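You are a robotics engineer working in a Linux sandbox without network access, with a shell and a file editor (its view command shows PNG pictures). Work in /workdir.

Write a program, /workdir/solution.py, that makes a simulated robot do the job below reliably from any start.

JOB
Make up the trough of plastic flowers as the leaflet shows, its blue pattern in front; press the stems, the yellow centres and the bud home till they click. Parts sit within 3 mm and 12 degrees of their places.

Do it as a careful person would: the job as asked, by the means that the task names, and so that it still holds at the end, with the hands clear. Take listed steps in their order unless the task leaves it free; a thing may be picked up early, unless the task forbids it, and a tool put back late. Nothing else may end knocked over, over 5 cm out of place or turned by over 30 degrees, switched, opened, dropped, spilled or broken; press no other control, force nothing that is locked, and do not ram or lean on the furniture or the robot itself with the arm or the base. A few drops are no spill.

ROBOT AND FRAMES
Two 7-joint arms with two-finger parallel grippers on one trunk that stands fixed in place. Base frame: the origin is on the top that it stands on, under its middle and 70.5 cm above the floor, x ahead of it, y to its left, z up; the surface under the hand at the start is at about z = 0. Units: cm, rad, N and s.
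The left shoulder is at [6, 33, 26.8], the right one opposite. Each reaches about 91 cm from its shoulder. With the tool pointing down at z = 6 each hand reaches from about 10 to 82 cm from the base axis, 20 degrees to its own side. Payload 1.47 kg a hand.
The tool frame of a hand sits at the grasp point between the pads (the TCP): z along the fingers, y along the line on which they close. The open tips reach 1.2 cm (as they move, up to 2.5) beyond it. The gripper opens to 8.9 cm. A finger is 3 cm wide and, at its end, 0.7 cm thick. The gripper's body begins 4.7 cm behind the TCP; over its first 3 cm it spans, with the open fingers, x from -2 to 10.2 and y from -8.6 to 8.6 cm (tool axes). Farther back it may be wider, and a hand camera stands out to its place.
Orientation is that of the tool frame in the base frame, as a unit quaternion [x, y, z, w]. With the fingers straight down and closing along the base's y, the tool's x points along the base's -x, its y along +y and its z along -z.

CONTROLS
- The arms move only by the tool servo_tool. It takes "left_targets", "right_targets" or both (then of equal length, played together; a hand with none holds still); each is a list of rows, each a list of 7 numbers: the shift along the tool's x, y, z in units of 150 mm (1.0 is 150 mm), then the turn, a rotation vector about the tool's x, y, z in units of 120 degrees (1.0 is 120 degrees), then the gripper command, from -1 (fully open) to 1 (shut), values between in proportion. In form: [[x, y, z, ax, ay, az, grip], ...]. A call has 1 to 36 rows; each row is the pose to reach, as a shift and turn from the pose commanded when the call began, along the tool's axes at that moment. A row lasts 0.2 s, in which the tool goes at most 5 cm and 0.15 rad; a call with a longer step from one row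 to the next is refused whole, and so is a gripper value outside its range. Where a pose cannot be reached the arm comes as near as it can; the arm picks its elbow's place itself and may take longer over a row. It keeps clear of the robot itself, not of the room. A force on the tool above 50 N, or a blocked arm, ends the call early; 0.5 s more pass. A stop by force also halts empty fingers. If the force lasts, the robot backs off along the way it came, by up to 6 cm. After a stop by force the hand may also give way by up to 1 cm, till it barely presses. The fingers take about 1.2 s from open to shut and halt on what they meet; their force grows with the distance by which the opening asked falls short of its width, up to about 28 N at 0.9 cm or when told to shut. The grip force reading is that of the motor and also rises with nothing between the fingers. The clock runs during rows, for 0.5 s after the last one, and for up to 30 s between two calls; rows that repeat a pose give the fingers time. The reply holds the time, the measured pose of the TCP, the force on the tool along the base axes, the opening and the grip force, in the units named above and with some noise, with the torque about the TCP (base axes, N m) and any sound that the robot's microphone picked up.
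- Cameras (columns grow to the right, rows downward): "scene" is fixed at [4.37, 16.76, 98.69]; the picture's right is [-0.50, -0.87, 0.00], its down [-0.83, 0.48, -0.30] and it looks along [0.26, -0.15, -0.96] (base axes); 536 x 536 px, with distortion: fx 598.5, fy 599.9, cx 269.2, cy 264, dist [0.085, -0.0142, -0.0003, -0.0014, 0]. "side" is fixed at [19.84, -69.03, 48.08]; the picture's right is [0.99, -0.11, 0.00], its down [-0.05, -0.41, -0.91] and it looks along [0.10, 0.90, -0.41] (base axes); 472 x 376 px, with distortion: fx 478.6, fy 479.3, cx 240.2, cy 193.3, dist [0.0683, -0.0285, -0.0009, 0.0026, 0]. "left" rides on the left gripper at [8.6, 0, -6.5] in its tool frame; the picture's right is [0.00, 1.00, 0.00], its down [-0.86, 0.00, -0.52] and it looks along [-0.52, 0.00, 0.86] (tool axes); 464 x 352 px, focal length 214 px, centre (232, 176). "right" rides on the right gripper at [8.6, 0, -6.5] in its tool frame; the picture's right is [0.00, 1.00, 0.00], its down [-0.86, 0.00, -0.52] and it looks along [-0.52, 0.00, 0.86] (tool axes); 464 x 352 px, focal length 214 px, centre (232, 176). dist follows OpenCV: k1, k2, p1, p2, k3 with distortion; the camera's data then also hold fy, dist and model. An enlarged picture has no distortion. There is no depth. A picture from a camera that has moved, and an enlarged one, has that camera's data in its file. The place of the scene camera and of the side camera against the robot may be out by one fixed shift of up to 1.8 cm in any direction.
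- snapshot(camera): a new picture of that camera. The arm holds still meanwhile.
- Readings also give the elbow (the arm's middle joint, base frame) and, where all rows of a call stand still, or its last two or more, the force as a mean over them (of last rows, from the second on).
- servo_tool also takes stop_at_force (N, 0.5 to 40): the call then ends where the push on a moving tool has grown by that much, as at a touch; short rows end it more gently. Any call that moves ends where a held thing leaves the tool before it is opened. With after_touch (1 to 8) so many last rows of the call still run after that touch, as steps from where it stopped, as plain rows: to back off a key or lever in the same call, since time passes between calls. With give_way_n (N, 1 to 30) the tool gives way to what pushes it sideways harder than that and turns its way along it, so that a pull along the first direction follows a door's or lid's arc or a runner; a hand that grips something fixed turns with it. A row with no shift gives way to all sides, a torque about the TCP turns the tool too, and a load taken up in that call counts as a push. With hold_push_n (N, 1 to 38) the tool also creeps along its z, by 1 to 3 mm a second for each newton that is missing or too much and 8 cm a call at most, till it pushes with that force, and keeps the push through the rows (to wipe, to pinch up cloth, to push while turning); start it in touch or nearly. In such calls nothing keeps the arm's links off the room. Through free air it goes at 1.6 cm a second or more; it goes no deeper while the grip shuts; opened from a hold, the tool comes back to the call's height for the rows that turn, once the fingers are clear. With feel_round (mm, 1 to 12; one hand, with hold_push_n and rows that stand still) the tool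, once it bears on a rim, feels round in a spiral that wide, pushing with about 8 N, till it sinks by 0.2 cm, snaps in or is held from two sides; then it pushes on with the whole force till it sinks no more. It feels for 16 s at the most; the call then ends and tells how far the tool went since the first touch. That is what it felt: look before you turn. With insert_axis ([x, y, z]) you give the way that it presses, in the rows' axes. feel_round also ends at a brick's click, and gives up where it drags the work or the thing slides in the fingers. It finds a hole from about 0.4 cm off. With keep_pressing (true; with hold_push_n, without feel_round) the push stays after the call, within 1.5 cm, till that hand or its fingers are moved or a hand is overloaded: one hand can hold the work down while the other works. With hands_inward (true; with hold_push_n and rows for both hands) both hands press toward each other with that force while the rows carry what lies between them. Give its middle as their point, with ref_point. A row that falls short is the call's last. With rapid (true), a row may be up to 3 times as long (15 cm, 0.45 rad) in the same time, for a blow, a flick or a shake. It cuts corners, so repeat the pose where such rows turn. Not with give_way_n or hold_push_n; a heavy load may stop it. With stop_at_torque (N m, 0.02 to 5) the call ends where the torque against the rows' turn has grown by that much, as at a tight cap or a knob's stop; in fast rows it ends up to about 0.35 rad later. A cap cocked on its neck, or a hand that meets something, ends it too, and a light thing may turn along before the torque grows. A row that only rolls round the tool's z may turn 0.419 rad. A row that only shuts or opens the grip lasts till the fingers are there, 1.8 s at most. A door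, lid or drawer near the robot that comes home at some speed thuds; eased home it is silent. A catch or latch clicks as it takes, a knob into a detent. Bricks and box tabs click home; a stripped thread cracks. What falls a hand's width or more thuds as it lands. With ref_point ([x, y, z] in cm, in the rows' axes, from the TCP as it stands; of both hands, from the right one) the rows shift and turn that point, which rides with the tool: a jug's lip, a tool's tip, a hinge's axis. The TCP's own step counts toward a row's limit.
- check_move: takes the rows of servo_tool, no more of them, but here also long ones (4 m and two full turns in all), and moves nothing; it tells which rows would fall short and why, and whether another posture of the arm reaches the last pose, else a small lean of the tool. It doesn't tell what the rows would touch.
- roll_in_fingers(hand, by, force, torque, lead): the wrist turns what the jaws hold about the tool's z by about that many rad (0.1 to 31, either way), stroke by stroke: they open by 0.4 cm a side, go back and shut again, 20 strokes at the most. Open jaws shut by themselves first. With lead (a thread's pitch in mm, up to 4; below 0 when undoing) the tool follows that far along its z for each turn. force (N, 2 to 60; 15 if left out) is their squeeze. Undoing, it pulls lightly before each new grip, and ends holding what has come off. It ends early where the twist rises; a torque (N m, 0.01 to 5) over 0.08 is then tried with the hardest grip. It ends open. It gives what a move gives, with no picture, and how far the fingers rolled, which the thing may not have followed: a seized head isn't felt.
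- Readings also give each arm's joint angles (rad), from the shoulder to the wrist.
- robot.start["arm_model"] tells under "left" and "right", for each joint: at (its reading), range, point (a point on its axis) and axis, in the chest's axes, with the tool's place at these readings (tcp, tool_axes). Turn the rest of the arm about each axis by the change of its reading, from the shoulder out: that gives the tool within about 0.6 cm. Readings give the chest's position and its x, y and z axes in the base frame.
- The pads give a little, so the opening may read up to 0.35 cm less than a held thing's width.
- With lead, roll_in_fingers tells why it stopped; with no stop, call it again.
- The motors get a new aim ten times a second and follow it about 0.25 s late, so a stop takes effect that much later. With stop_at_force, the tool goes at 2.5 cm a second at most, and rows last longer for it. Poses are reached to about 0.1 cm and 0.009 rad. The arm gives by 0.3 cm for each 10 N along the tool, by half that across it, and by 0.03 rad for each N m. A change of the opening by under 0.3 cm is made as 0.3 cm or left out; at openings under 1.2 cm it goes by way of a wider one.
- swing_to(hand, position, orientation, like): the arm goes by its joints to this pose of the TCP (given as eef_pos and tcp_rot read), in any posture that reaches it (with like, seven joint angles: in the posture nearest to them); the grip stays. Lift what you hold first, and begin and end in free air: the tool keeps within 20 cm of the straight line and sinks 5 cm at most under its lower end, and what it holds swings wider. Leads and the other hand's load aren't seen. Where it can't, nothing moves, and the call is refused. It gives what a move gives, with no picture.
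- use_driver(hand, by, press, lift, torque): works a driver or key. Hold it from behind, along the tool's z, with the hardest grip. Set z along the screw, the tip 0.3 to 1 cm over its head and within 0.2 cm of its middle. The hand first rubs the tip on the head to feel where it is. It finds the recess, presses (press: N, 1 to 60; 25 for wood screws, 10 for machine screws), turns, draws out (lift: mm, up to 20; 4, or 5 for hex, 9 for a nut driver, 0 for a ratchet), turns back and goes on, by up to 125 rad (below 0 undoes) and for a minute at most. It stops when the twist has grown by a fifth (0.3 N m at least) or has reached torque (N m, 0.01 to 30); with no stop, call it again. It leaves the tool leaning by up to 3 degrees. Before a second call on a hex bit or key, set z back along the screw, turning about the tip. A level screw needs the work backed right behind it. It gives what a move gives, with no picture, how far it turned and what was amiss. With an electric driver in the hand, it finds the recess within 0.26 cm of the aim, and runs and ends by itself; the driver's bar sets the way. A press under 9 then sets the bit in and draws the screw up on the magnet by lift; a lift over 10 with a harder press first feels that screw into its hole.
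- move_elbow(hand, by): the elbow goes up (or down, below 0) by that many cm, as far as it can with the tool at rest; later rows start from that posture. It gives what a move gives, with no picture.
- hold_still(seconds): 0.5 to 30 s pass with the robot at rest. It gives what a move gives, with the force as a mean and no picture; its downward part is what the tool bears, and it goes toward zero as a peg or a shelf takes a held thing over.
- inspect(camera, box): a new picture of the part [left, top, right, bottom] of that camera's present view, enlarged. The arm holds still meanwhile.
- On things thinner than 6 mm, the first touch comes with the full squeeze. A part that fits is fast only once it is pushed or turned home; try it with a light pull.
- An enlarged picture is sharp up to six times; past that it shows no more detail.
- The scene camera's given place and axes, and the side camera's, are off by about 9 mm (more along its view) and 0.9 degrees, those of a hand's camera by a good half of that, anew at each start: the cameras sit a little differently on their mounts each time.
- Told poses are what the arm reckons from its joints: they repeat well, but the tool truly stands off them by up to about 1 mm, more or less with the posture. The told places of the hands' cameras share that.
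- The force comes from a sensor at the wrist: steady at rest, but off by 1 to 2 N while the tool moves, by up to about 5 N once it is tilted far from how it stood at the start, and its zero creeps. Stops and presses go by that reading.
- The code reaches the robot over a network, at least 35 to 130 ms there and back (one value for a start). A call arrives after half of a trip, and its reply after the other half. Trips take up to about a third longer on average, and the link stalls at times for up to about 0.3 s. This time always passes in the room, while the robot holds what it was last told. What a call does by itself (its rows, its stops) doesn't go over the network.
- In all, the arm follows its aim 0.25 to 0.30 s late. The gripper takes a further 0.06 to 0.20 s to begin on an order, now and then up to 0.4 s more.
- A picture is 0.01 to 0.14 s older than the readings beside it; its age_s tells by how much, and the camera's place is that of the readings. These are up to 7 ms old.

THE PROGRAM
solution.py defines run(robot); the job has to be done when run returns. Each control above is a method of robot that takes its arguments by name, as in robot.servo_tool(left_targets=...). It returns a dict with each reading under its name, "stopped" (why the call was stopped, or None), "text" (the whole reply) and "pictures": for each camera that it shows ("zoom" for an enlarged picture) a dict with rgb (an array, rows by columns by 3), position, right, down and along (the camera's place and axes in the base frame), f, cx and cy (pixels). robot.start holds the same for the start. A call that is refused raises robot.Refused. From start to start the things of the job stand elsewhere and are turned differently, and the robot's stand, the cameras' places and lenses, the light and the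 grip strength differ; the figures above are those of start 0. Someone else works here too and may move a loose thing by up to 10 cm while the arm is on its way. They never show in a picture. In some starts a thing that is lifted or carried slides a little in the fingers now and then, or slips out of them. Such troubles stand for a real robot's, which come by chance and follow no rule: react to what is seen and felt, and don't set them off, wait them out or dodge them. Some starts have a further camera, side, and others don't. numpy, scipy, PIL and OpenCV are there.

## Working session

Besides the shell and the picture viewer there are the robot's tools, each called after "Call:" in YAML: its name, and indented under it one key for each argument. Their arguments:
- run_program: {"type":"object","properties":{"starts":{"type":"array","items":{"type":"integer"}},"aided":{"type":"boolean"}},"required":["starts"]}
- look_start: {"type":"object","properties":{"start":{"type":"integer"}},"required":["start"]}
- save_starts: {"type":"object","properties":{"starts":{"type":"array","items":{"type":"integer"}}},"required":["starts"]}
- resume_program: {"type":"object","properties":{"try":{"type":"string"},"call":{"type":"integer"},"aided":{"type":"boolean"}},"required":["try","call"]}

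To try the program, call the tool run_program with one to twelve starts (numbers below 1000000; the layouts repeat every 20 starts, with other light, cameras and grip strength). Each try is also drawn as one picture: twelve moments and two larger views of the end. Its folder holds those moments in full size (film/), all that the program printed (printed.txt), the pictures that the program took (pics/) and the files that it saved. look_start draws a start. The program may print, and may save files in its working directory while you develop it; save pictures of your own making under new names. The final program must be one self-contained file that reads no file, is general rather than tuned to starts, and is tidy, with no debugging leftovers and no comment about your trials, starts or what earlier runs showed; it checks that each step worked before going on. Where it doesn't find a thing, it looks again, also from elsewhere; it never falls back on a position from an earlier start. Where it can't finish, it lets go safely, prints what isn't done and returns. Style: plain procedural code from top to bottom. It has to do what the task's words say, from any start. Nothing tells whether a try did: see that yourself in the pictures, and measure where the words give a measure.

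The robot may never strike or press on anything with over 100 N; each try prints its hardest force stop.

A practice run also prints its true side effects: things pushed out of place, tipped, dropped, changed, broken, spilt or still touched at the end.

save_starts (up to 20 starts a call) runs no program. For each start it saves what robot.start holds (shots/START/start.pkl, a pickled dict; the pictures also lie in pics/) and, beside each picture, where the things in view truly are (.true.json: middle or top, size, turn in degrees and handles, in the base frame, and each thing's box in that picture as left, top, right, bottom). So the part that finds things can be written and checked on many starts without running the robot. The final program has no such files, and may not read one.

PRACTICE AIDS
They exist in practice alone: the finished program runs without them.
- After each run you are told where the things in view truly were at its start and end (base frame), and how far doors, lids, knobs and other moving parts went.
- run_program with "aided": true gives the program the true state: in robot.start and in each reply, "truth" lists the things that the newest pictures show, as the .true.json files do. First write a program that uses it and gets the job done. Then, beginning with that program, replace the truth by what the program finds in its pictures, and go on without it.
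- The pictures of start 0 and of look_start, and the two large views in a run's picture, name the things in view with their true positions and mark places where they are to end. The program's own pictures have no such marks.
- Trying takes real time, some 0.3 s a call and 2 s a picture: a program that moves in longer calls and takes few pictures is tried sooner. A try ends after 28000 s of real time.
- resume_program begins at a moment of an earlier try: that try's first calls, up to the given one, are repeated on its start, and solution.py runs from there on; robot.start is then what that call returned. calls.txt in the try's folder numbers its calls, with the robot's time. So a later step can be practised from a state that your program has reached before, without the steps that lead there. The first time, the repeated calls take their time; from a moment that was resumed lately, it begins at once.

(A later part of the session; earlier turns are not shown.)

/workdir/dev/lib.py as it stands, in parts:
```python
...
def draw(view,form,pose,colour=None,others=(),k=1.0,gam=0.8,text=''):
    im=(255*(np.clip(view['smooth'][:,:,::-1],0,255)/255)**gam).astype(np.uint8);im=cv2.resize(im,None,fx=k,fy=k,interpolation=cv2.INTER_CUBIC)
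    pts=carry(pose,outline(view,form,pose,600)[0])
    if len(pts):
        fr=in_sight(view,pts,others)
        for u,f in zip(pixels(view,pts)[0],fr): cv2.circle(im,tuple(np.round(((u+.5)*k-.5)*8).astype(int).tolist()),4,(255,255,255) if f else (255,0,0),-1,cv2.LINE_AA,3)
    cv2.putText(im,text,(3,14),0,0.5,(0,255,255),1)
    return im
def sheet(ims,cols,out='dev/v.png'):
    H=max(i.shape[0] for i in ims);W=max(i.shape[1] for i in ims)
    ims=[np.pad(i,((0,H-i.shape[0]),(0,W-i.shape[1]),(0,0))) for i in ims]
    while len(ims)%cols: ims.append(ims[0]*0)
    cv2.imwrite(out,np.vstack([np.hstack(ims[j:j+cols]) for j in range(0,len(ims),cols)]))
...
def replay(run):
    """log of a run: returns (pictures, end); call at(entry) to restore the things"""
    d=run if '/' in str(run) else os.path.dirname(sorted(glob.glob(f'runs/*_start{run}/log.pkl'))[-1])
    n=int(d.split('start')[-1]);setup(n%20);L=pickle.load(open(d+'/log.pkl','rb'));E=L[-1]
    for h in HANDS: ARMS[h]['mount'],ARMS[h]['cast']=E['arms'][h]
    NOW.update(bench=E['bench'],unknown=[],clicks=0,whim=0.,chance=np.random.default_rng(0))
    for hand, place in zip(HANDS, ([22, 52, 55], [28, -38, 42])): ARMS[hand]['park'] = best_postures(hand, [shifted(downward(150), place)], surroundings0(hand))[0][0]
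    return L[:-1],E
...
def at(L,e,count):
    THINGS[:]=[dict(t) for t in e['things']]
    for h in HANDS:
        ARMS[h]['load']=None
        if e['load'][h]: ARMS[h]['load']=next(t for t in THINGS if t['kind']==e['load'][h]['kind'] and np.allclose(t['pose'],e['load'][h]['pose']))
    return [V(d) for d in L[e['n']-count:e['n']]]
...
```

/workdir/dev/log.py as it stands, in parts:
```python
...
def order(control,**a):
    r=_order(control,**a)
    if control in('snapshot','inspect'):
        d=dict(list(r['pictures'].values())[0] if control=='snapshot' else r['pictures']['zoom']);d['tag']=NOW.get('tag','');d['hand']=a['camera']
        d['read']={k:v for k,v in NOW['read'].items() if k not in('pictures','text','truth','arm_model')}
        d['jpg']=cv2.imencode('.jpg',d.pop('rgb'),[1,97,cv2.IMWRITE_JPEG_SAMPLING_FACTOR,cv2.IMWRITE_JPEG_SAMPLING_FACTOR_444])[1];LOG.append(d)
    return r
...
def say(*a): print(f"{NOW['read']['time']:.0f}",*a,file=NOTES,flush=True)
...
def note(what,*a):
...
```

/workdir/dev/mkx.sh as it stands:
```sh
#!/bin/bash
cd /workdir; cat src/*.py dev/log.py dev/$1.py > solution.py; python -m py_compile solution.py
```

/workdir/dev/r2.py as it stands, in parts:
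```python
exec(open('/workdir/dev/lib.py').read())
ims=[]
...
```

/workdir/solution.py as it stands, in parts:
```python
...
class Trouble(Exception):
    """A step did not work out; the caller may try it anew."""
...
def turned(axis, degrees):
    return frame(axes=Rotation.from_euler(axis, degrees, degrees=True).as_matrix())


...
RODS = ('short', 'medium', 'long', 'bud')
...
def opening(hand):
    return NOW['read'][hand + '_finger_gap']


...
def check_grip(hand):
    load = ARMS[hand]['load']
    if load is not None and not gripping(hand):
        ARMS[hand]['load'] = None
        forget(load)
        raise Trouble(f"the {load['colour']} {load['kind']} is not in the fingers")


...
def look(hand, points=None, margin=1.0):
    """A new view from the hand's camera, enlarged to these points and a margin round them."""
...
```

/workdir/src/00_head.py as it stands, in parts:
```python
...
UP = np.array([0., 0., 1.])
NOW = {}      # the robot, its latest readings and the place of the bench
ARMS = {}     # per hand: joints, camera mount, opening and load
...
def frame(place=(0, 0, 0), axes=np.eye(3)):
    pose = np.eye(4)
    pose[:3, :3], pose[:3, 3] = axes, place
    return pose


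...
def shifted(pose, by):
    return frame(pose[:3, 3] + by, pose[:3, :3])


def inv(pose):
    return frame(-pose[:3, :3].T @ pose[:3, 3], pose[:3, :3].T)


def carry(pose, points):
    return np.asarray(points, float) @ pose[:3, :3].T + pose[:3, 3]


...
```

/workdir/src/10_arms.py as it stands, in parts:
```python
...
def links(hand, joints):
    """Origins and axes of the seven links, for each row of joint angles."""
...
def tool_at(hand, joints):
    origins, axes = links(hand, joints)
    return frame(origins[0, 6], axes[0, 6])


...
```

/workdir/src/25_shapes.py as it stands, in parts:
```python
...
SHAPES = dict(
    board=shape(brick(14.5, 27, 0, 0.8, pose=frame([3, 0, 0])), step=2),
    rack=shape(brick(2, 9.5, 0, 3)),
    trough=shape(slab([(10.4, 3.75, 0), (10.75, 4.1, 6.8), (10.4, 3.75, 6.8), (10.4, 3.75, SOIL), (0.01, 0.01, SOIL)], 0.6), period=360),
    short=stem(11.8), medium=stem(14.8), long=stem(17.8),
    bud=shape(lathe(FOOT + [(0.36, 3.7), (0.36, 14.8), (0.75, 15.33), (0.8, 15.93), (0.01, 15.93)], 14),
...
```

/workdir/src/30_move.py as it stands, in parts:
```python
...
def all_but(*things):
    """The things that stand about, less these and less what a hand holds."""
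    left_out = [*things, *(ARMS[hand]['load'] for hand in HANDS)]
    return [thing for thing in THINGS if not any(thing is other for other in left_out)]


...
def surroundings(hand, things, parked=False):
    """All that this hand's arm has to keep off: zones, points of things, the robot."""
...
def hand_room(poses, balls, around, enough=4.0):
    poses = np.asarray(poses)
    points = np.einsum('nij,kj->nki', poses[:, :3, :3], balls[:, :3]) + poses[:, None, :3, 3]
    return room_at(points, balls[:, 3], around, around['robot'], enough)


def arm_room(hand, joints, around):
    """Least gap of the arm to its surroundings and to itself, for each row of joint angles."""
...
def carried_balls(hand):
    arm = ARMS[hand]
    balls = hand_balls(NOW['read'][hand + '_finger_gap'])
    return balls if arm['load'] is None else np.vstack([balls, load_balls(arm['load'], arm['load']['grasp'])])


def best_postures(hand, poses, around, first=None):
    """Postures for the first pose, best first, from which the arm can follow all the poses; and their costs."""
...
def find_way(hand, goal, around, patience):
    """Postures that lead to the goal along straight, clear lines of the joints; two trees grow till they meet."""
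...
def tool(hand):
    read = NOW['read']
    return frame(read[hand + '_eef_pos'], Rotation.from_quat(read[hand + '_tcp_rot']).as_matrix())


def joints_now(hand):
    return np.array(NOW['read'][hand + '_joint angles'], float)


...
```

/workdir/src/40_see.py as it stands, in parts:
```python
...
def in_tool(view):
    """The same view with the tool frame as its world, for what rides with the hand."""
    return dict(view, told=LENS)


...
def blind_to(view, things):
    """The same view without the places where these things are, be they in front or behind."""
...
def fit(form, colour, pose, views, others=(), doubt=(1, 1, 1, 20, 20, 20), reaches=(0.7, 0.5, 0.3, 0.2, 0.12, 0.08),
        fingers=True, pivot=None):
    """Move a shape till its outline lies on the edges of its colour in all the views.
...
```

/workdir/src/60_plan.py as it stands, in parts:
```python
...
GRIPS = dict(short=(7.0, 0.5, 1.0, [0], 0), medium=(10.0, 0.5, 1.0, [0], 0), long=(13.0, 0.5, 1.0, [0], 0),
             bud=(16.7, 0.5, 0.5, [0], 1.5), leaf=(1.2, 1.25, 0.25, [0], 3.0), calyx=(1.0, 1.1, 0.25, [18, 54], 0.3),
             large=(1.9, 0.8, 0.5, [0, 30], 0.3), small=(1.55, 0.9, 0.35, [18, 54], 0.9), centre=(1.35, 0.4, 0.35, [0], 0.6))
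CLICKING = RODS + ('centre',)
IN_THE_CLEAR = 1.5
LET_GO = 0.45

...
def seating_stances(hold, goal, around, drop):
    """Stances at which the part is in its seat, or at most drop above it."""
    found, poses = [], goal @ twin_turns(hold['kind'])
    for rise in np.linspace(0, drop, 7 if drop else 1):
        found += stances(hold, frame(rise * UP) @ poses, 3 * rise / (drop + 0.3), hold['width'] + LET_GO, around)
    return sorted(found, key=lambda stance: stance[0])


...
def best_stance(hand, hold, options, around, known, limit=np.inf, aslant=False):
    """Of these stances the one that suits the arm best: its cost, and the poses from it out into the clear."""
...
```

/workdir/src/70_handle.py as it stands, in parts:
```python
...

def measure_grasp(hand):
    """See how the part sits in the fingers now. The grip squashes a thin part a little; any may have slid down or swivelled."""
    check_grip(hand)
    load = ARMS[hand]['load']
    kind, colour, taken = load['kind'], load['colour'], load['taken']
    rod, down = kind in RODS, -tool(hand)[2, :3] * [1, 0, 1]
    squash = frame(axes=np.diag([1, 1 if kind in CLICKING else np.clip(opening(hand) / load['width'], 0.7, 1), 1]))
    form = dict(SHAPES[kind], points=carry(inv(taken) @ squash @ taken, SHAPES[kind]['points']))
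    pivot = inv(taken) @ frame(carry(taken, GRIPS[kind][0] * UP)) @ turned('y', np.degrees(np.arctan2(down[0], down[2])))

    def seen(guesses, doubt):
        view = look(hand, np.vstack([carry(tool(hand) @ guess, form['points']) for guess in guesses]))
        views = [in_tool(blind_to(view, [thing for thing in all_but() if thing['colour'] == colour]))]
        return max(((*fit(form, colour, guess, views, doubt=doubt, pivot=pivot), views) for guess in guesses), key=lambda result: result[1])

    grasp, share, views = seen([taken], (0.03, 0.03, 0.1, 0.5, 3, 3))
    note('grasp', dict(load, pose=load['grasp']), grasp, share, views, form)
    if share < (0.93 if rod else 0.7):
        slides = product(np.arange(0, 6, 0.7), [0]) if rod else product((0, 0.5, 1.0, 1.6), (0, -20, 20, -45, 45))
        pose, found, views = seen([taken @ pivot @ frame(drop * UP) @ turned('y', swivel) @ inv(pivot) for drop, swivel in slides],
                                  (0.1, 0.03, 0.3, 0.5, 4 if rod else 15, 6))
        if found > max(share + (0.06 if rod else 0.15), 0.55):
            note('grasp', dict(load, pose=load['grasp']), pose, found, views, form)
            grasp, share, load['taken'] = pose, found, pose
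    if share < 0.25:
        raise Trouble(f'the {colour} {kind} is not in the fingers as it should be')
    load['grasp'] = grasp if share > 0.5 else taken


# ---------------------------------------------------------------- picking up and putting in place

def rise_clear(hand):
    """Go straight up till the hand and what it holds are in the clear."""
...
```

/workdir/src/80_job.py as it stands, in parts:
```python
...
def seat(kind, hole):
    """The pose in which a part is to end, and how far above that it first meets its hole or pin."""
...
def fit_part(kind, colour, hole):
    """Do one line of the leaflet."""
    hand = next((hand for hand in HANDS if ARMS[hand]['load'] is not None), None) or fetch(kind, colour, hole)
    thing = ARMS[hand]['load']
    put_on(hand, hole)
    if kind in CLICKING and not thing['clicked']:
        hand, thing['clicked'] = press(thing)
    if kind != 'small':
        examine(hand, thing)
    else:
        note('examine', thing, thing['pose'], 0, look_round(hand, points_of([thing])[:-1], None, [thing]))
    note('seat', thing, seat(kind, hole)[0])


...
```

```bash
cd /workdir; export OMP_NUM_THREADS=1 OPENBLAS_NUM_THREADS=1; cat > dev/r4.py <<'E'
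exec(open('/workdir/dev/lib.py').read())
ims=[]
for st in (20,23,25,26):
    L,E=replay(st);seen=set()
    for e in E['views']:
        if not e['tag'].startswith('grasp-'+sys.argv[1]) or e['n'] in seen: continue
        seen.add(e['n'])
        first=[x for x in E['views'] if x['tag'].startswith('grasp-') and x['time']<=e['time'] and x['load'][L[x['n']-1]['hand']] and np.allclose(x['load'][L[x['n']-1]['hand']]['pose'],e['load'][L[e['n']-1]['hand']]['pose'])][0]
        v=at(L,e,1)[0];h=v['hand'];ld=ARMS[h]['load'];taken=first['old'];kind=ld['kind']
        res=[]
        for sq in (1.05,1,.95,.9,.85,.8):
            form=dict(SHAPES[kind],points=carry(inv(taken)@frame(axes=np.diag([1,sq,1]))@taken,SHAPES[kind]['points']))
            vs=[in_tool(blind_to(v,[t for t in all_but() if t['colour']==ld['colour']]))]
            p,s=fit(form,ld['colour'],taken,vs,doubt=(0.1,0.1,0.1,3,3,10))
            res.append((s,sq,p,form))
        s,sq,p,form=max(res,key=lambda r:r[0])
        print(st,round(e['time']),f"gap {v['gap']} F {NOW['read'][h+'_grasp_force']} w {ld['width']:.2f}",np.array([r[0] for r in res]).round(2),'best',sq,(p-taken)[:3,3].round(2),np.degrees(Rotation.from_matrix(p[:3,:3]@taken[:3,:3].T).as_rotvec()).round(0))
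        ims.append(draw(vs[0],res[1][3],res[1][2],text=f'{st} {e["time"]:.0f}'))
sheet(ims[:16],4)
E
python dev/r4.py calyx
```

```text
20 525 gap 3.08 F 17.8 w 3.32 [0.92 0.94 0.9  0.66 0.48 0.49] best 1 [ 0.01  0.12 -0.01] [-0. -0. -0.]
20 525 gap 3.08 F 17.8 w 3.32 [0.91 0.92 0.86 0.72 0.57 0.51] best 1 [ 0.02  0.12 -0.02] [-0. -0.  0.]
20 537 gap 3.04 F 18.6 w 3.32 [0.96 0.99 0.93 0.78 0.6  0.56] best 1 [-0.01  0.12  0.  ] [-0. -0.  0.]
20 591 gap 2.93 F 27.7 w 3.35 [0.99 0.99 0.96 0.82 0.6  0.48] best 1 [-0.02  0.12  0.05] [-1. -1. -1.]
20 591 gap 2.93 F 27.7 w 3.35 [1.   1.   0.98 0.89 0.68 0.56] best 1.05 [-0.1   0.11  0.13] [-1. -1. -2.]
20 604 gap 2.96 F 27.2 w 3.35 [0.95 0.96 0.93 0.71 0.54 0.46] best 1 [ 0.03  0.13 -0.  ] [ -1.  -0. -12.]
23 688 gap 2.88 F 27.3 w 3.32 [0.93 0.98 0.96 0.8  0.53 0.43] best 1 [-0.03 -0.13  0.08] [-1.  0.  2.]
23 688 gap 2.88 F 27.3 w 3.32 [0.94 0.98 0.95 0.8  0.53 0.42] best 1 [-0.02 -0.13  0.08] [-1.  0.  1.]
23 700 gap 2.88 F 27.4 w 3.32 [0.96 0.98 0.94 0.76 0.48 0.35] best 1 [ 0.01 -0.12  0.03] [-1. -0.  2.]
25 555 gap 3.04 F 17.9 w 3.35 [0.98 0.99 0.96 0.75 0.63 0.5 ] best 1 [0.01 0.12 0.03] [-0.  0.  0.]
25 555 gap 3.04 F 17.9 w 3.35 [0.99 1.   0.95 0.79 0.65 0.5 ] best 1 [0.01 0.12 0.03] [-0.  0.  0.]
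25 668 gap 2.88 F 27.7 w 3.32 [0.96 1.   0.95 0.79 0.52 0.41] best 1 [ 0.   -0.13  0.01] [-0. -0.  2.]
25 668 gap 2.88 F 27.7 w 3.32 [0.96 1.   0.98 0.82 0.57 0.47] best 1 [ 0.01 -0.13  0.01] [-0. -0.  2.]
25 682 gap 2.88 F 27.4 w 3.32 [0.95 0.99 0.99 0.8  0.58 0.44] best 1 [ 0.01 -0.13 -0.  ] [-1. -0.  2.]
26 493 gap 2.87 F 14.9 w 3.35 [0.93 0.98 0.96 0.81 0.64 0.52] best 1 [-0.05  0.11  0.02] [-0. -0.  1.]
26 493 gap 2.87 F 14.9 w 3.35 [0.98 0.99 0.98 0.85 0.66 0.58] best 1 [-0.07  0.12  0.04] [-1. -0.  0.]
26 504 gap 2.87 F 15.1 w 3.35 [0.95 0.97 0.96 0.79 0.62 0.52] best 1 [ 0.01  0.11 -0.04] [-0. -0.  1.]
26 545 gap 3.04 F 18.0 w 3.35 [0.97 0.99 0.94 0.8  0.63 0.47] best 1 [0.01 0.12 0.02] [-0. -0. -0.]
26 545 gap 3.04 F 18.0 w 3.35 [0.99 0.99 0.97 0.8  0.66 0.57] best 1.05 [-0.08  0.13  0.11] [-1. -1. -1.]
26 559 gap 3.04 F 17.4 w 3.35 [0.95 0.96 0.92 0.76 0.61 0.56] best 1 [-0.    0.12  0.03] [-0. -1. -0.]
```

View /workdir/dev/v.png

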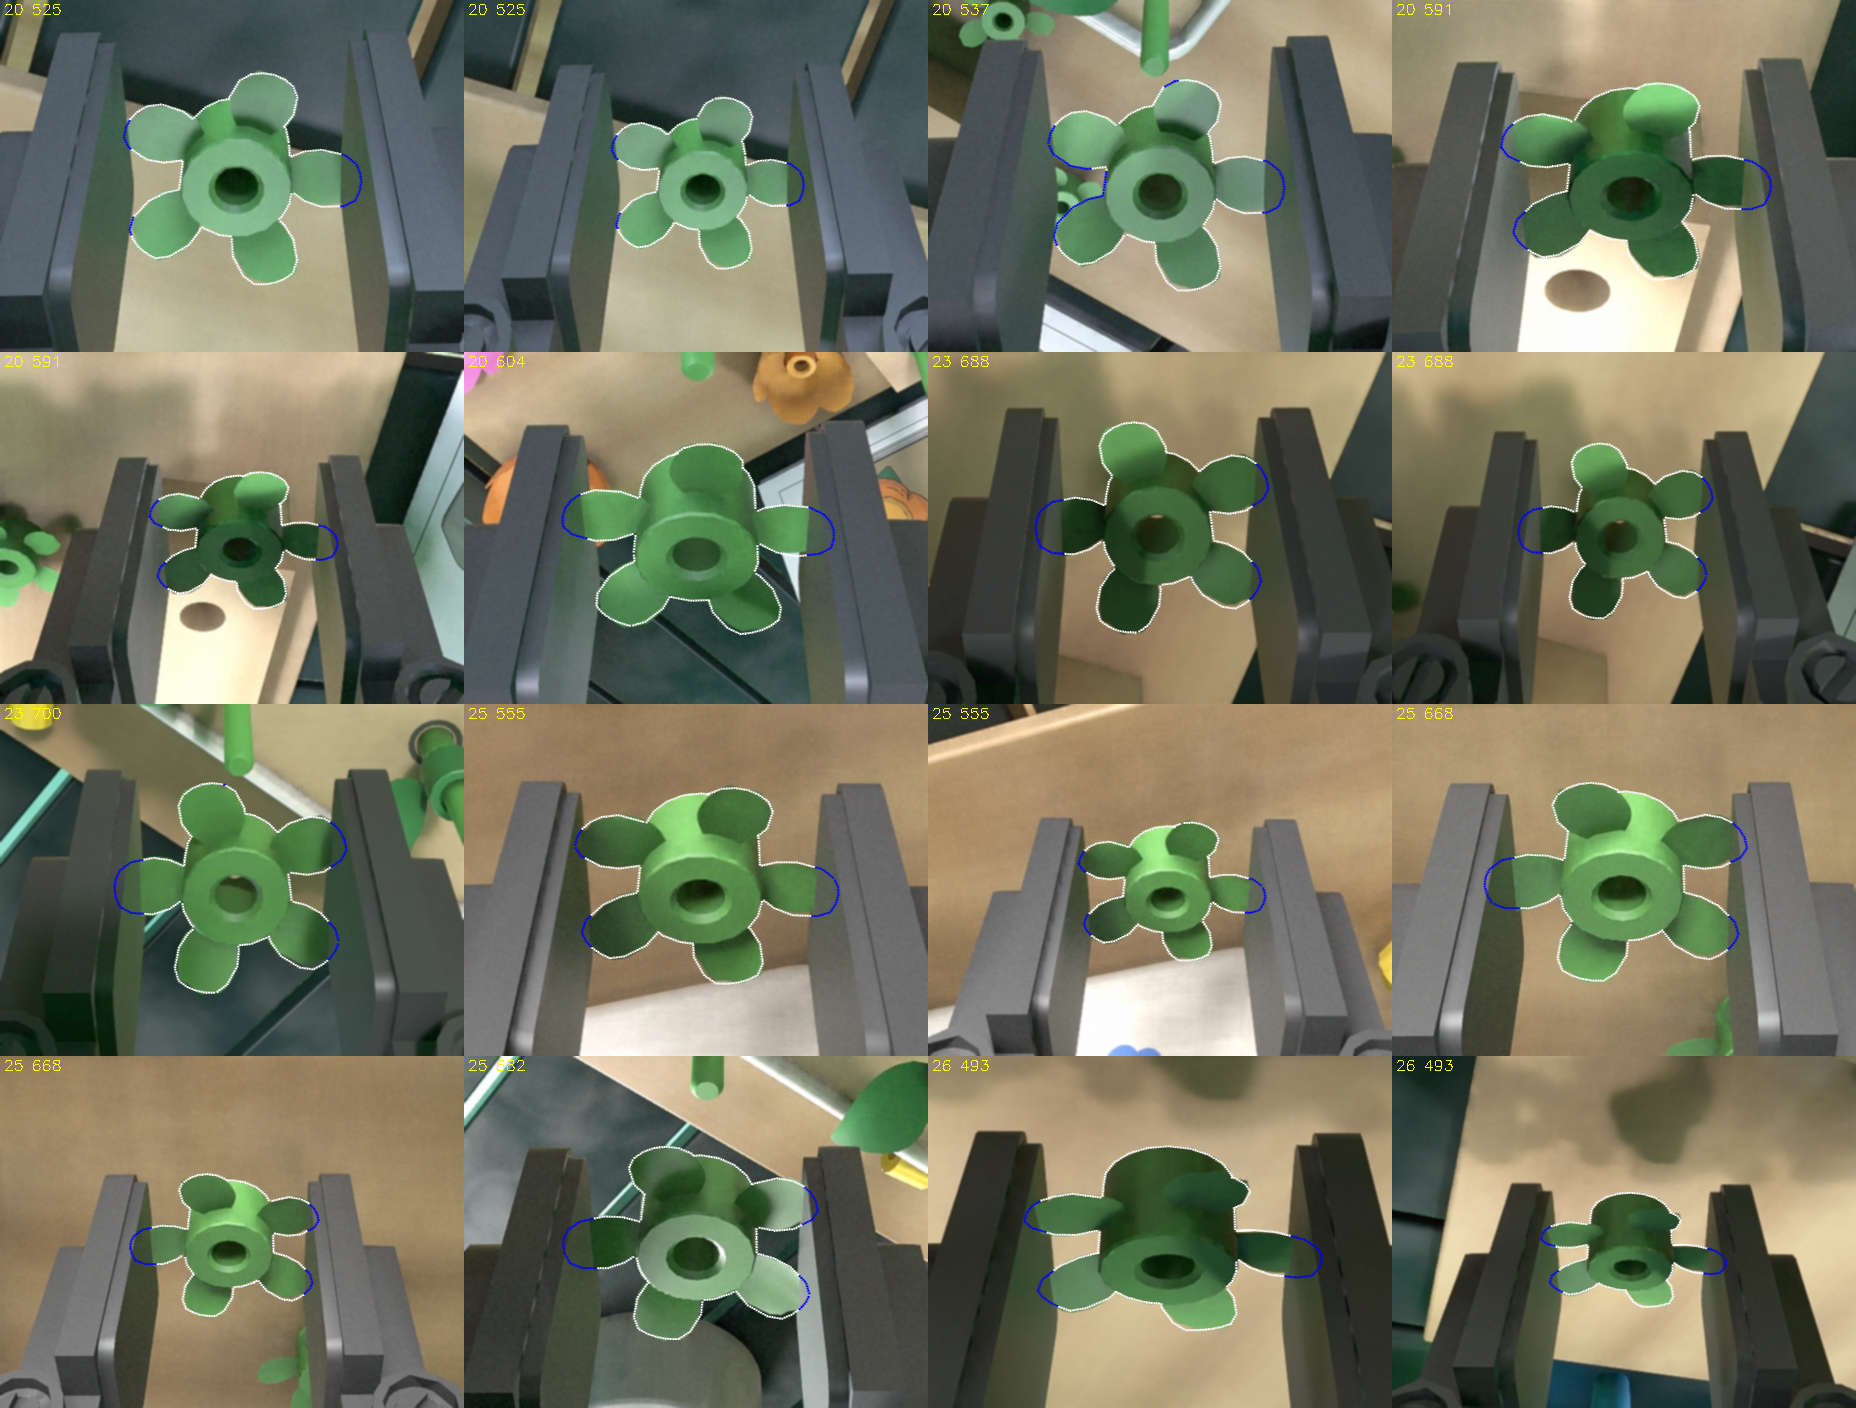

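```bash
cd /workdir; export OMP_NUM_THREADS=1 OPENBLAS_NUM_THREADS=1; python dev/r4.py leaf
```

```text
20 304 gap 1.75 F 5.3 w 2.05 [0.72 0.75 0.75 0.86 0.8  0.73] best 0.9 [-0.06 -0.    0.06] [-1.  0.  0.]
20 317 gap 1.75 F 6.4 w 2.05 [0.66 0.73 0.76 0.77 0.8  0.73] best 0.85 [ 0.07 -0.01 -0.05] [-0.  0.  0.]
20 365 gap 1.75 F 9.5 w 2.05 [0.69 0.66 0.77 0.9  0.89 0.8 ] best 0.9 [-0.06  0.01  0.09] [-1.  0. -0.]
20 379 gap 1.75 F 9.4 w 2.05 [0.71 0.74 0.69 0.84 0.93 0.91] best 0.85 [ 0.   -0.01  0.05] [-0. -0. -0.]
20 442 gap 1.33 F 9.9 w 1.58 [0.64 0.64 0.73 0.94 0.91 0.91] best 0.9 [-0.17  0.02  0.09] [-1.  0. -0.]
20 459 gap 1.33 F 10.0 w 1.58 [0.55 0.72 0.8  0.98 0.94 0.84] best 0.9 [-0.16 -0.04  0.09] [1. 1. 1.]
23 307 gap 1.76 F 6.5 w 2.05 [0.65 0.73 0.73 0.76 0.73 0.64] best 0.9 [ 0.01 -0.02  0.01] [-1.  1.  1.]
23 326 gap 1.76 F 6.8 w 2.05 [0.61 0.71 0.65 0.65 0.7  0.64] best 1 [-0.03  0.11  0.02] [-4.  1.  1.]
23 395 gap 1.72 F 5.4 w 1.98 [0.59 0.67 0.84 0.88 0.88 0.79] best 0.9 [-0.05 -0.05  0.1 ] [ 1.  0. -1.]
23 439 gap 1.76 F 7.3 w 2.05 [0.52 0.48 0.59 0.85 0.89 0.86] best 0.85 [-0.03  0.02  0.1 ] [ 0. -0.  0.]
23 451 gap 1.76 F 6.3 w 2.05 [0.59 0.58 0.61 0.8  0.85 0.84] best 0.85 [-0.01  0.01  0.06] [ 1. -0.  0.]
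23 503 gap 1.32 F 7.0 w 1.58 [0.54 0.61 0.69 0.76 0.73 0.72] best 0.9 [-0.02 -0.12  0.03] [4. 0. 2.]
23 611 gap 1.32 F 7.0 w 1.58 [0.65 0.67 0.71 0.95 0.99 0.91] best 0.85 [-0.12 -0.03  0.07] [ 0. -0.  0.]
23 624 gap 1.32 F 7.4 w 1.58 [0.59 0.72 0.73 0.91 0.98 0.89] best 0.85 [-0.07 -0.05  0.05] [1. 1. 1.]
25 322 gap 1.76 F 7.4 w 2.05 [0.63 0.67 0.66 0.72 0.72 0.71] best 0.85 [ 0.01 -0.02 -0.01] [-1.  0. -0.]
25 334 gap 1.72 F 7.3 w 2.05 [0.75 0.78 0.85 0.88 0.91 0.87] best 0.85 [0.03 0.02 0.02] [-3. -1.  0.]
25 394 gap 1.32 F 9.7 w 1.58 [0.49 0.62 0.69 0.78 0.8  0.75] best 0.85 [-0.04  0.03  0.07] [-1.  1. -1.]
25 411 gap 1.32 F 10.5 w 1.58 [0.49 0.63 0.73 0.92 0.99 0.94] best 0.85 [-0.09  0.02  0.11] [-0.  0. -0.]
25 476 gap 1.96 F 5.1 w 2.29 [0.28 0.45 0.81 0.93 0.91 0.84] best 0.9 [-0.15 -0.01  0.21] [ 0. -2.  0.]
25 494 gap 1.96 F 5.3 w 2.29 [0.46 0.5  0.84 0.97 0.97 0.98] best 0.8 [ 0.15  0.   -0.14] [-1.  1. -2.]
26 302 gap 1.72 F 7.4 w 2.05 [0.62 0.65 0.65 0.76 0.77 0.77] best 0.8 [ 0.11  0.   -0.06] [-0.  1. -0.]
26 315 gap 1.68 F 7.4 w 2.05 [0.69 0.75 0.74 0.99 0.99 0.97] best 0.85 [0.06 0.04 0.12] [-3.  2. -0.]
26 364 gap 1.72 F 7.9 w 2.05 [0.58 0.64 0.66 0.92 0.91 0.88] best 0.9 [-0.1   0.03  0.11] [-1. -0.  0.]
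26 381 gap 1.72 F 7.8 w 2.05 [0.5  0.59 0.67 0.85 0.86 0.85] best 0.85 [-0.09  0.03 -0.04] [-2. -3. -1.]
26 428 gap 1.33 F 10.2 w 1.58 [0.71 0.68 0.69 0.72 0.8  0.75] best 0.85 [-0.03 -0.01  0.04] [-1. -0. -1.]
26 439 gap 1.33 F 10.2 w 1.58 [0.59 0.67 0.68 0.75 0.82 0.88] best 0.8 [ 0.03 -0.01 -0.02] [ 0.  0. -0.]
```

View /workdir/dev/v.png

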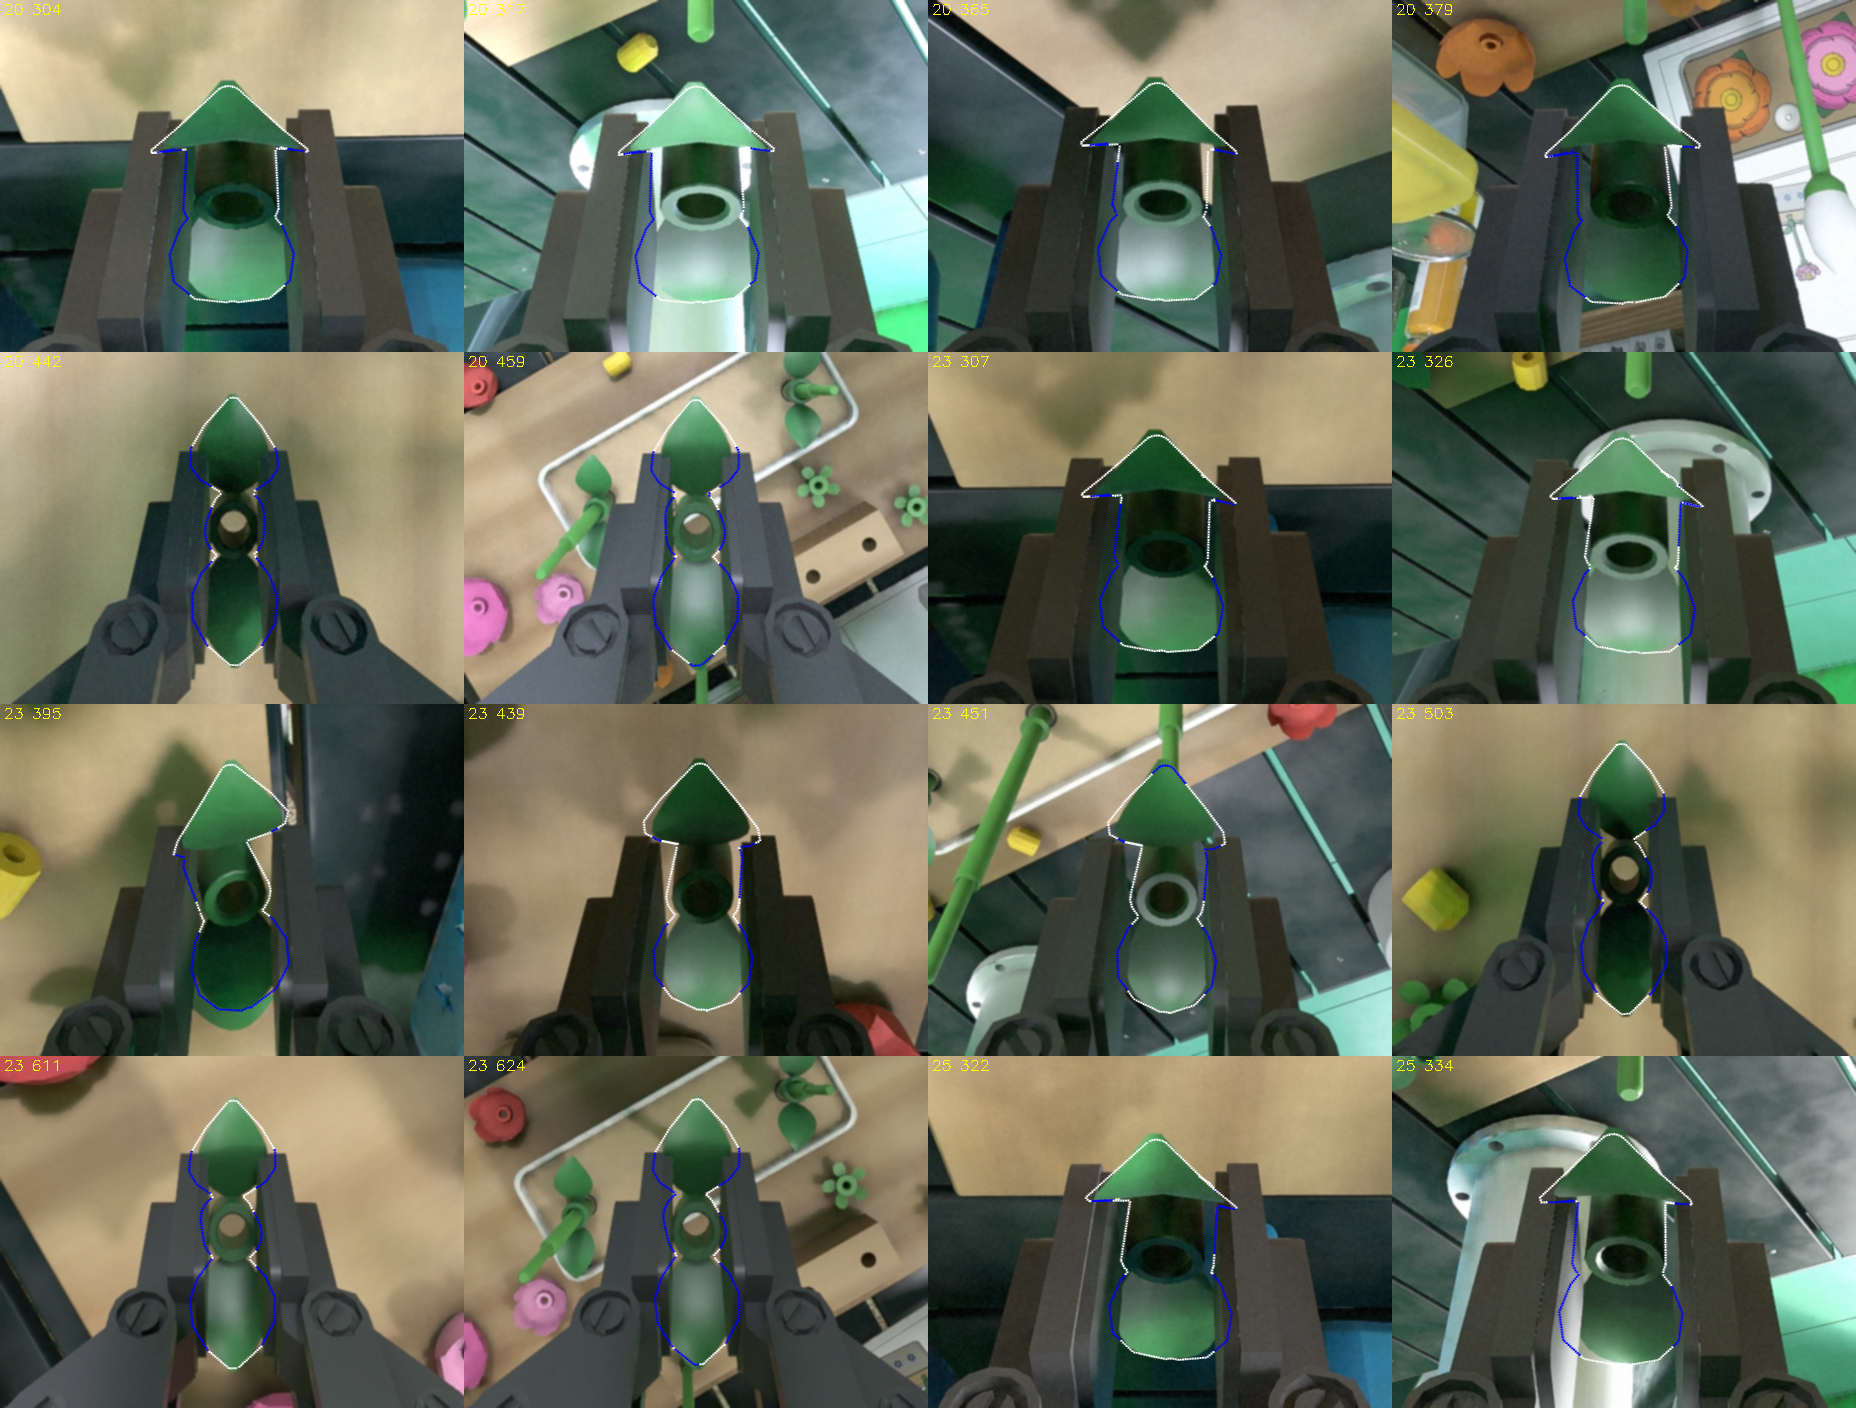

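```bash
cd /workdir; for s in 25 26; do echo == $s; awk '$1>440' runs/022_start$s/notes.txt | grep -v 'thread ([-12]\|thread (0, [-12]' | cut -c1-170; done; tail -25 runs/022_start26/calls.txt | cut -c1-260
```

```text
== 25
448 examine-leaf s0.98 [25.35  0.32  9.21] d [ 0.02 -0.06 -0.19] r [-1.  0.  0.] T1
448 SEAT leaf 2 [ 0.05 -0.05 -0.19] T1 spin 0 False
464 examine-leaf s0.94 [19.43 30.54  1.64] d [-0.19  0.03 -0.01] r [ 1. -0. -0.] T0
472 GRIP leaf green left c17 lean 15 yaw 90 w2.29 gap 1.96 F4.6 [1.  0.  0.4] off [ 0.07 -0.06  0.91] seat
476 grasp-leaf s0.91 [0.12 0.01 4.17] d [-0.01 -0.    0.06] r [ 0. -0.  0.] gap 1.96
493 pin-long s0.99 [25.41  7.9  22.3 ] d [ 0.04 -0.03  0.03] r [-0. -0. -0.] 
494 grasp-leaf s0.98 [ 0.1  -0.01  4.15] d [-0.02 -0.02 -0.02] r [-0. -0. -2.] gap 1.96
506 thread (0, 0) left 4.05 entry 13.19 lean 15 yaw 328 off [ 0.02 -0.02] [ 1.1 -0.1  0.9]
522 examine-leaf s0.91 [25.41  7.92  9.23] d [ 0.04 -0.02 -0.2 ] r [-0. -0.  7.] T0
522 SEAT leaf 1 [ 0.05  0.   -0.2 ] T0 spin 7 False
545 examine-calyx s1.02 [16.28 17.15  1.35] d [-0.18  0.02 -0.  ] r [0. 0. 0.] T0
552 GRIP calyx green left c12 lean 1 yaw 162 w3.35 gap 3.04 F17.7 [ 1.5 -0.2  0.2] off [-0.09  0.06 -0.01] seat
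555 grasp-calyx s0.67 [-0.1  -0.06  3.19] d [0.02 0.06 0.05] r [-0.  1.  0.] gap 3.04
555 grasp-calyx s0.87 [ 0.07 -0.05  3.02] d [ 0.19  0.07 -0.12] r [0. 2. 1.] gap 3.04
567 TROUBLE there is no free way for the left arm
579 down [32.55 25.98  0.79] lean -1 yaw 223 [ 1.3 -0.1  0.1]
631 gone bud green 0.432258064516129
631 gone calyx green 0.0
631 found [('bud', 'green', array([39.04,  0.52, 10.07]), 1), ('calyx', 'green', array([38.78, 28.9 ,  1.37]), 0)] []
659 examine-calyx s1.03 [32.65 26.08  1.36] d [ 0.1   0.1  -0.01] r [ 0.  0. -0.] T0
666 GRIP calyx green right c5 lean 0 yaw 186 w3.32 gap 2.88 F17.9 [0.  0.1 0.6] off [-0.01 -0.06 -0.05] seat
668 grasp-calyx s0.56 [-0.    0.09  3.12] d [ 0.01 -0.04  0.02] r [0. 1. 2.] gap 2.88
668 grasp-calyx s0.83 [0.57 0.06 2.55] d [ 0.58 -0.07 -0.55] r [-0.  3.  1.] gap 2.88
681 pin-short s0.95 [25.37 15.43 16.31] d [-0.01 -0.02  0.04] r [ 0.  0. -0.] 
682 grasp-calyx s0.79 [0.57 0.02 2.54] d [ 0.   -0.04 -0.01] r [-0. -0. -0.] gap 2.88
687 thread (0, 0) left 4.18 entry 3.65 lean -3 yaw 37 off [ 0.07 -0.01] [-0.4  0.1  1.4]
742 TROUBLE the part does not go on
743 TROUBLE the calyx cannot be brought to its place in this hold
== 26
448 thread (0, 0) left 7.28 entry 10.99 lean -30 yaw 330 off [-0.04  0.02] [-0.2 -0.4  0.1]
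473 examine-leaf s0.85 [30.23 18.18  9.32] d [-0.04  0.09 -0.11] r [-0.  0. -0.] T0
473 SEAT leaf 1 [-0.08  0.05 -0.11] T0 spin -0 False
484 examine-calyx s1.03 [44.53 33.02  1.36] d [-0.06  0.02 -0.  ] r [0. 0. 1.] T0
491 GRIP calyx green left c5 lean -15 yaw 289 w3.35 gap 2.87 F15.2 [ 0.3 -0.2  0.6] off [0.01 0.04 0.09] seat
493 grasp-calyx s0.62 [ 0.33 -0.1   2.92] d [0.01 0.03 0.01] r [-0.  0. -1.] gap 2.87
493 grasp-calyx s0.78 [ 0.51 -0.07  2.71] d [ 0.19  0.07 -0.2 ] r [0. 2. 2.] gap 2.87
503 pin-short s1.00 [30.24 25.59 16.31] d [ 0.01 -0.03  0.05] r [-0.  0.  0.] 
504 grasp-calyx s0.65 [ 0.49 -0.07  2.73] d [-0.01 -0.    0.02] r [-1. -1. -2.] gap 2.87
514 thread (0, 0) left 0.14 entry 3.65 lean -16 yaw 288 off [ 0.08 -0.  ] [ 0.7 -2.2  0.5]
524 examine-calyx s0.99 [30.22 25.73 13.21] d [-0.03  0.14 -0.03] r [-1. -0. -3.] T1
524 SEAT calyx 0 [-0.13 -0.03 -0.03] T1 spin -3 False
536 examine-calyx s0.99 [39.19 28.89  1.37] d [-0.09  0.01  0.  ] r [-0. -0.  0.] T0
542 GRIP calyx green left c4 lean 0 yaw 333 w3.35 gap 3.04 F18.0 [-0.2 -0.8  0.7] off [-0.05  0.04 -0.04] seat
545 grasp-calyx s0.66 [ 0.07 -0.07  2.7 ] d [0.02 0.06 0.05] r [-0.  1. -1.] gap 3.04
545 grasp-calyx s0.88 [ 0.53 -0.06  2.29] d [ 0.48  0.07 -0.36] r [ 0.  3. -0.] gap 3.04
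558 pin-medium s1.00 [30.3  10.61 19.28] d [0.   0.   0.02] r [-0. -0. -0.] 
559 grasp-calyx s0.86 [ 0.53 -0.02  2.26] d [-0.    0.04 -0.03] r [-0. -0.  0.] gap 3.04
563 thread (0, 0) left 4.06 entry 3.65 lean -3 yaw 216 off [ 0.03 -0.04] [-0.3 -0.5  0.9]
615 TROUBLE the part does not go on
616 TROUBLE the calyx cannot be brought to its place in this hold
616 TROUBLE the calyx cannot be brought to its place in this hold
620 Traceback (most recent call last):
  File "solution.py", line 1881, in run
    for h in HANDS: park(h)
                    ~~~~^^^
  File "solution.py", line 583, in park
    swing(hand, [ARMS[hand]['park']])
    ~~~~~^^^^^^^^^^^^^^^^^^^^^^^^^^^^
  File "solution.py", line 570, in swing
    raise Trouble(f'the {hand} arm was stopped on its way')
<run_path>.Trouble: the left arm was stopped on its way
433 584.2 s servo_tool
434 585.0 s servo_tool
435 586.2 s servo_tool
436 588.5 s servo_tool
437 589.3 s servo_tool
438 590.5 s servo_tool
439 592.7 s servo_tool
440 593.5 s servo_tool
441 594.7 s servo_tool
442 596.9 s servo_tool
443 597.7 s servo_tool
444 599.1 s servo_tool
445 601.4 s servo_tool
446 602.2 s servo_tool
447 603.6 s servo_tool
448 606.0 s servo_tool
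449 606.8 s servo_tool
450 608.0 s servo_tool
451 609.8 s servo_tool
452 610.6 s servo_tool
453 612.0 s servo_tool
454 614.3 s servo_tool
455 615.1 s servo_tool
456 616.3 s servo_tool
457 620.0 s swing_to
```

```bash
cd /workdir; export OMP_NUM_THREADS=1 OPENBLAS_NUM_THREADS=1; cat > dev/r5.py <<'E'
exec(open('/workdir/dev/lib.py').read())
def rooms(hand,q,around):
    o,a=links(hand,q);P=np.concatenate([a[:,6],o[:,6,:,None]],2);return arm_room(hand,q,around),hand_room(P,carried_balls(hand),around)
for st,t,hole in ((23,503,1),(25,555,0)):
    L,E=replay(st)
    e=[e for e in E['views'] if round(e['time'])==t][0];at(L,e,1);h='left';ld=ARMS[h]['load'];ar=surroundings(h,all_but())
    print(st,'now',joints_now(h),rooms(h,joints_now(h)[None],ar),tool(h)[:3,3],'other',joints_now('right'),ARMS['right']['park'])
    way=best_stance(h,ld,seating_stances(ld,seat(ld['kind'],hole)[0],ar,GRIPS[ld['kind']][4]+.3),ar,{})[1]
    poses = [shifted(way[0], rise * UP) for rise in np.arange(0, way[1][2, 3] - way[0][2, 3] + 1.1)]
    G,c=best_postures(h,[poses[hand_room(poses, carried_balls(h), ar, IN_THE_CLEAR).argmax()], *way],ar)
    print(len(G),'\n',G[:32:8],c[:32:8],rooms(h,G[:32:8],ar),tool_at(h,G[0])[:3,3])
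    for g in G[:32:8]:
        t0=time.time();print(len(find_way(h,g,ar,2000)),round(time.time()-t0,1))
print(ARMS['left']['range'],ARMS['left']['park'])
E
python dev/r5.py; grep -n -B3 -A6 ' 50[3-7]\.' runs/022_start23/calls.txt | head -30;  grep -n ' 55[5-9]\.\| 56[0-9]\.' runs/022_start25/calls.txt | head -30
```

```text
23 now [ 0.391 -0.243 -0.117  2.81  -0.726  0.873  2.41 ] (array([3.885]), array([1.741])) [33.55 34.29  7.72] other [ 0.23  -0.806 -0.22   2.112 -0.164  1.822 -2.583] [ 0.205 -0.804 -0.208  2.112 -0.154  1.82  -2.597]
18 
 [[-0.271 -0.723  0.558  2.435 -2.506 -0.893  2.597]
 [-0.432 -0.804  0.615  2.46  -2.373 -0.972  2.445]
 [ 0.931 -0.505 -0.032  2.391  2.847 -0.782 -2.597]] [ 6.077  7.445 11.168] (array([4.   , 4.   , 2.913]), array([1.711, 1.711, 1.711])) [29.92  13.394 27.124]
3 0.2
2 0.1
3 0.4
25 now [ 2.498  0.744 -1.885  2.85  -2.138 -0.871 -0.59 ] (array([2.304]), array([1.852])) [16.32 17.3   5.9 ] other [ 0.225 -0.808 -0.218  2.114 -0.161  1.82  -2.58 ] [ 0.205 -0.803 -0.208  2.111 -0.154  1.819 -2.597]
59 
 [[ 0.641 -0.763  0.078  2.702  0.067  1.199 -1.84 ]
 [ 0.089 -0.887  0.528  2.681  0.426  1.3   -2.193]
 [-0.055 -0.959  0.629  2.67   0.523  1.359 -2.294]
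 [ 1.05  -0.79  -0.27   2.699 -0.195  1.217 -1.588]] [3.21  3.914 5.094 6.052] (array([4., 4., 4., 4.]), array([2.253, 2.253, 2.253, 2.253])) [25.204 15.482 21.753]
3 3.5
5 11.3
4 2.7
5 16.6
[[-3.054  3.054]
 [-2.025  2.059]
 [-3.054  3.054]
 [-0.052  3.159]
 [-3.054  3.054]
 [-1.658  3.107]
 [-3.054  3.054]] [-0.89  -0.454  0.01   1.484  0.005  2.111  1.739]
333-333 498.9 s servo_tool
334-334 500.1 s servo_tool
335-335 502.1 s servo_tool
336:336 503.3 s hold_still
337:337 503.4 s inspect
338:338 505.6 s swing_to
339:339 506.9 s swing_to
340-340 509.7 s swing_to
341-341 515.5 s swing_to
342-342 516.7 s swing_to
343-343 517.7 s servo_tool
344-344 520.6 s servo_tool
345-345 521.9 s servo_tool
374:374 555.0 s inspect
375:375 559.6 s swing_to
376:376 561.6 s swing_to
377:377 564.0 s swing_to
378:378 566.7 s swing_to
```

```bash
cd /workdir; python - <<'E'
import re
p='src/70_handle.py';s=open(p).read()
old=s[s.index("def measure_grasp(hand):"):s.index("# ---------------------------------------------------------------- picking up and putting in place")]
new='''def measure_grasp(hand):
    """See how the part sits in the fingers now. The grip squashes a soft part a little; any may have slid down or swivelled."""
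    check_grip(hand)
    load = ARMS[hand]['load']
    kind, colour, taken = load['kind'], load['colour'], load['taken']
    rod, down = kind in RODS, -tool(hand)[2, :3] * [1, 0, 1]
    ratios = [1] * (kind != 'leaf') + [np.clip(opening(hand) / load['width'], 0.7, 1)] * (kind in SOFT)
    forms = [dict(SHAPES[kind], points=carry(inv(taken) @ frame(axes=np.diag([1, ratio, 1])) @ taken, SHAPES[kind]['points'])) for ratio in ratios]
    pivot = inv(taken) @ frame(carry(taken, GRIPS[kind][0] * UP)) @ turned('y', np.degrees(np.arctan2(down[0], down[2])))

    def seen(guesses, doubt):
        view = look(hand, np.vstack([carry(tool(hand) @ guess, forms[0]['points']) for guess in guesses]))
        views = [in_tool(blind_to(view, [thing for thing in all_but() if thing['colour'] == colour]))]
        results = [(*fit(form, colour, guess, views, doubt=doubt, pivot=pivot), views, form) for guess in guesses for form in forms]
        if len(results) == 2: note('squash', ratios, [round(r[1], 2) for r in results])
        return max(results, key=lambda result: result[1])

    grasp, share, views, form = seen([taken], (0.03, 0.03 if kind in CLICKING else 0.1, 0.1, 0.5, 3, 3 if rod else 8))
    note('grasp', dict(load, pose=load['grasp']), grasp, share, views, form)
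    if share < (0.93 if rod else 0.7):
        slides = product(np.arange(0, 6, 0.7), [0]) if rod else product((0, 0.5, 1.0, 1.6), (0, -20, 20, -45, 45))
        pose, found, views, form = seen([taken @ pivot @ frame(drop * UP) @ turned('y', swivel) @ inv(pivot) for drop, swivel in slides],
                                        (0.1, 0.03 if rod else 0.1, 0.3, 0.5, 4 if rod else 15, 8))
        if found > max(share + (0.06 if rod else 0.15), 0.55):
            note('grasp', dict(load, pose=load['grasp']), pose, found, views, form)
            grasp, share, load['taken'] = pose, found, pose
    if share < 0.25:
        raise Trouble(f'the {colour} {kind} is not in the fingers as it should be')
    load['grasp'] = grasp if share > 0.5 else taken


'''
s=s.replace(old,new);open(p,'w').write(s)
p='src/60_plan.py';s=open(p).read()
s=s.replace("CLICKING = RODS + ('centre',)\n","CLICKING = RODS + ('centre',)\nSOFT = ('leaf', 'large', 'small')\n")
open(p,'w').write(s)
p='src/80_job.py';s=open(p).read()
s=s.replace("    if kind != 'small':\n","    if kind not in ('small', 'bud'):\n")
open(p,'w').write(s)
p='dev/log.py';s=open(p).read()
s=s.replace("    r=_order(control,**a)\n","""    try: r=_order(control,**a)
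    except Trouble as e:
        say('REFUSED',str(e)[:330],*([joints_now(a['hand']),np.array(a['like'])] if 'like' in a else []));raise
    extra=[l for l in r.get('text','').split('\\n') if l and not l.startswith(('left_','right_','chest','time','left joints','right joints','heard','picture','zoom'))]
    if control=='swing_to' and (r['stopped'] or abs(joints_now(a['hand'])-a['like']).max()>0.25): say('SWING',r['stopped'],joints_now(a['hand']),np.array(a['like']))
    if control=='servo_tool' and extra and not (r['stopped'] and 'force' in r['stopped'] and 'stop_at_force' in a): say('TEXT',r['stopped'],str(extra)[:260])
    if any(l.startswith('heard') for l in r.get('text','').split('\\n')): say([l for l in r['text'].split('\\n') if l.startswith('heard')])
""")
open(p,'w').write(s)
E
dev/mkx.sh t11; grep -c . solution.py
```

```text
1558
```

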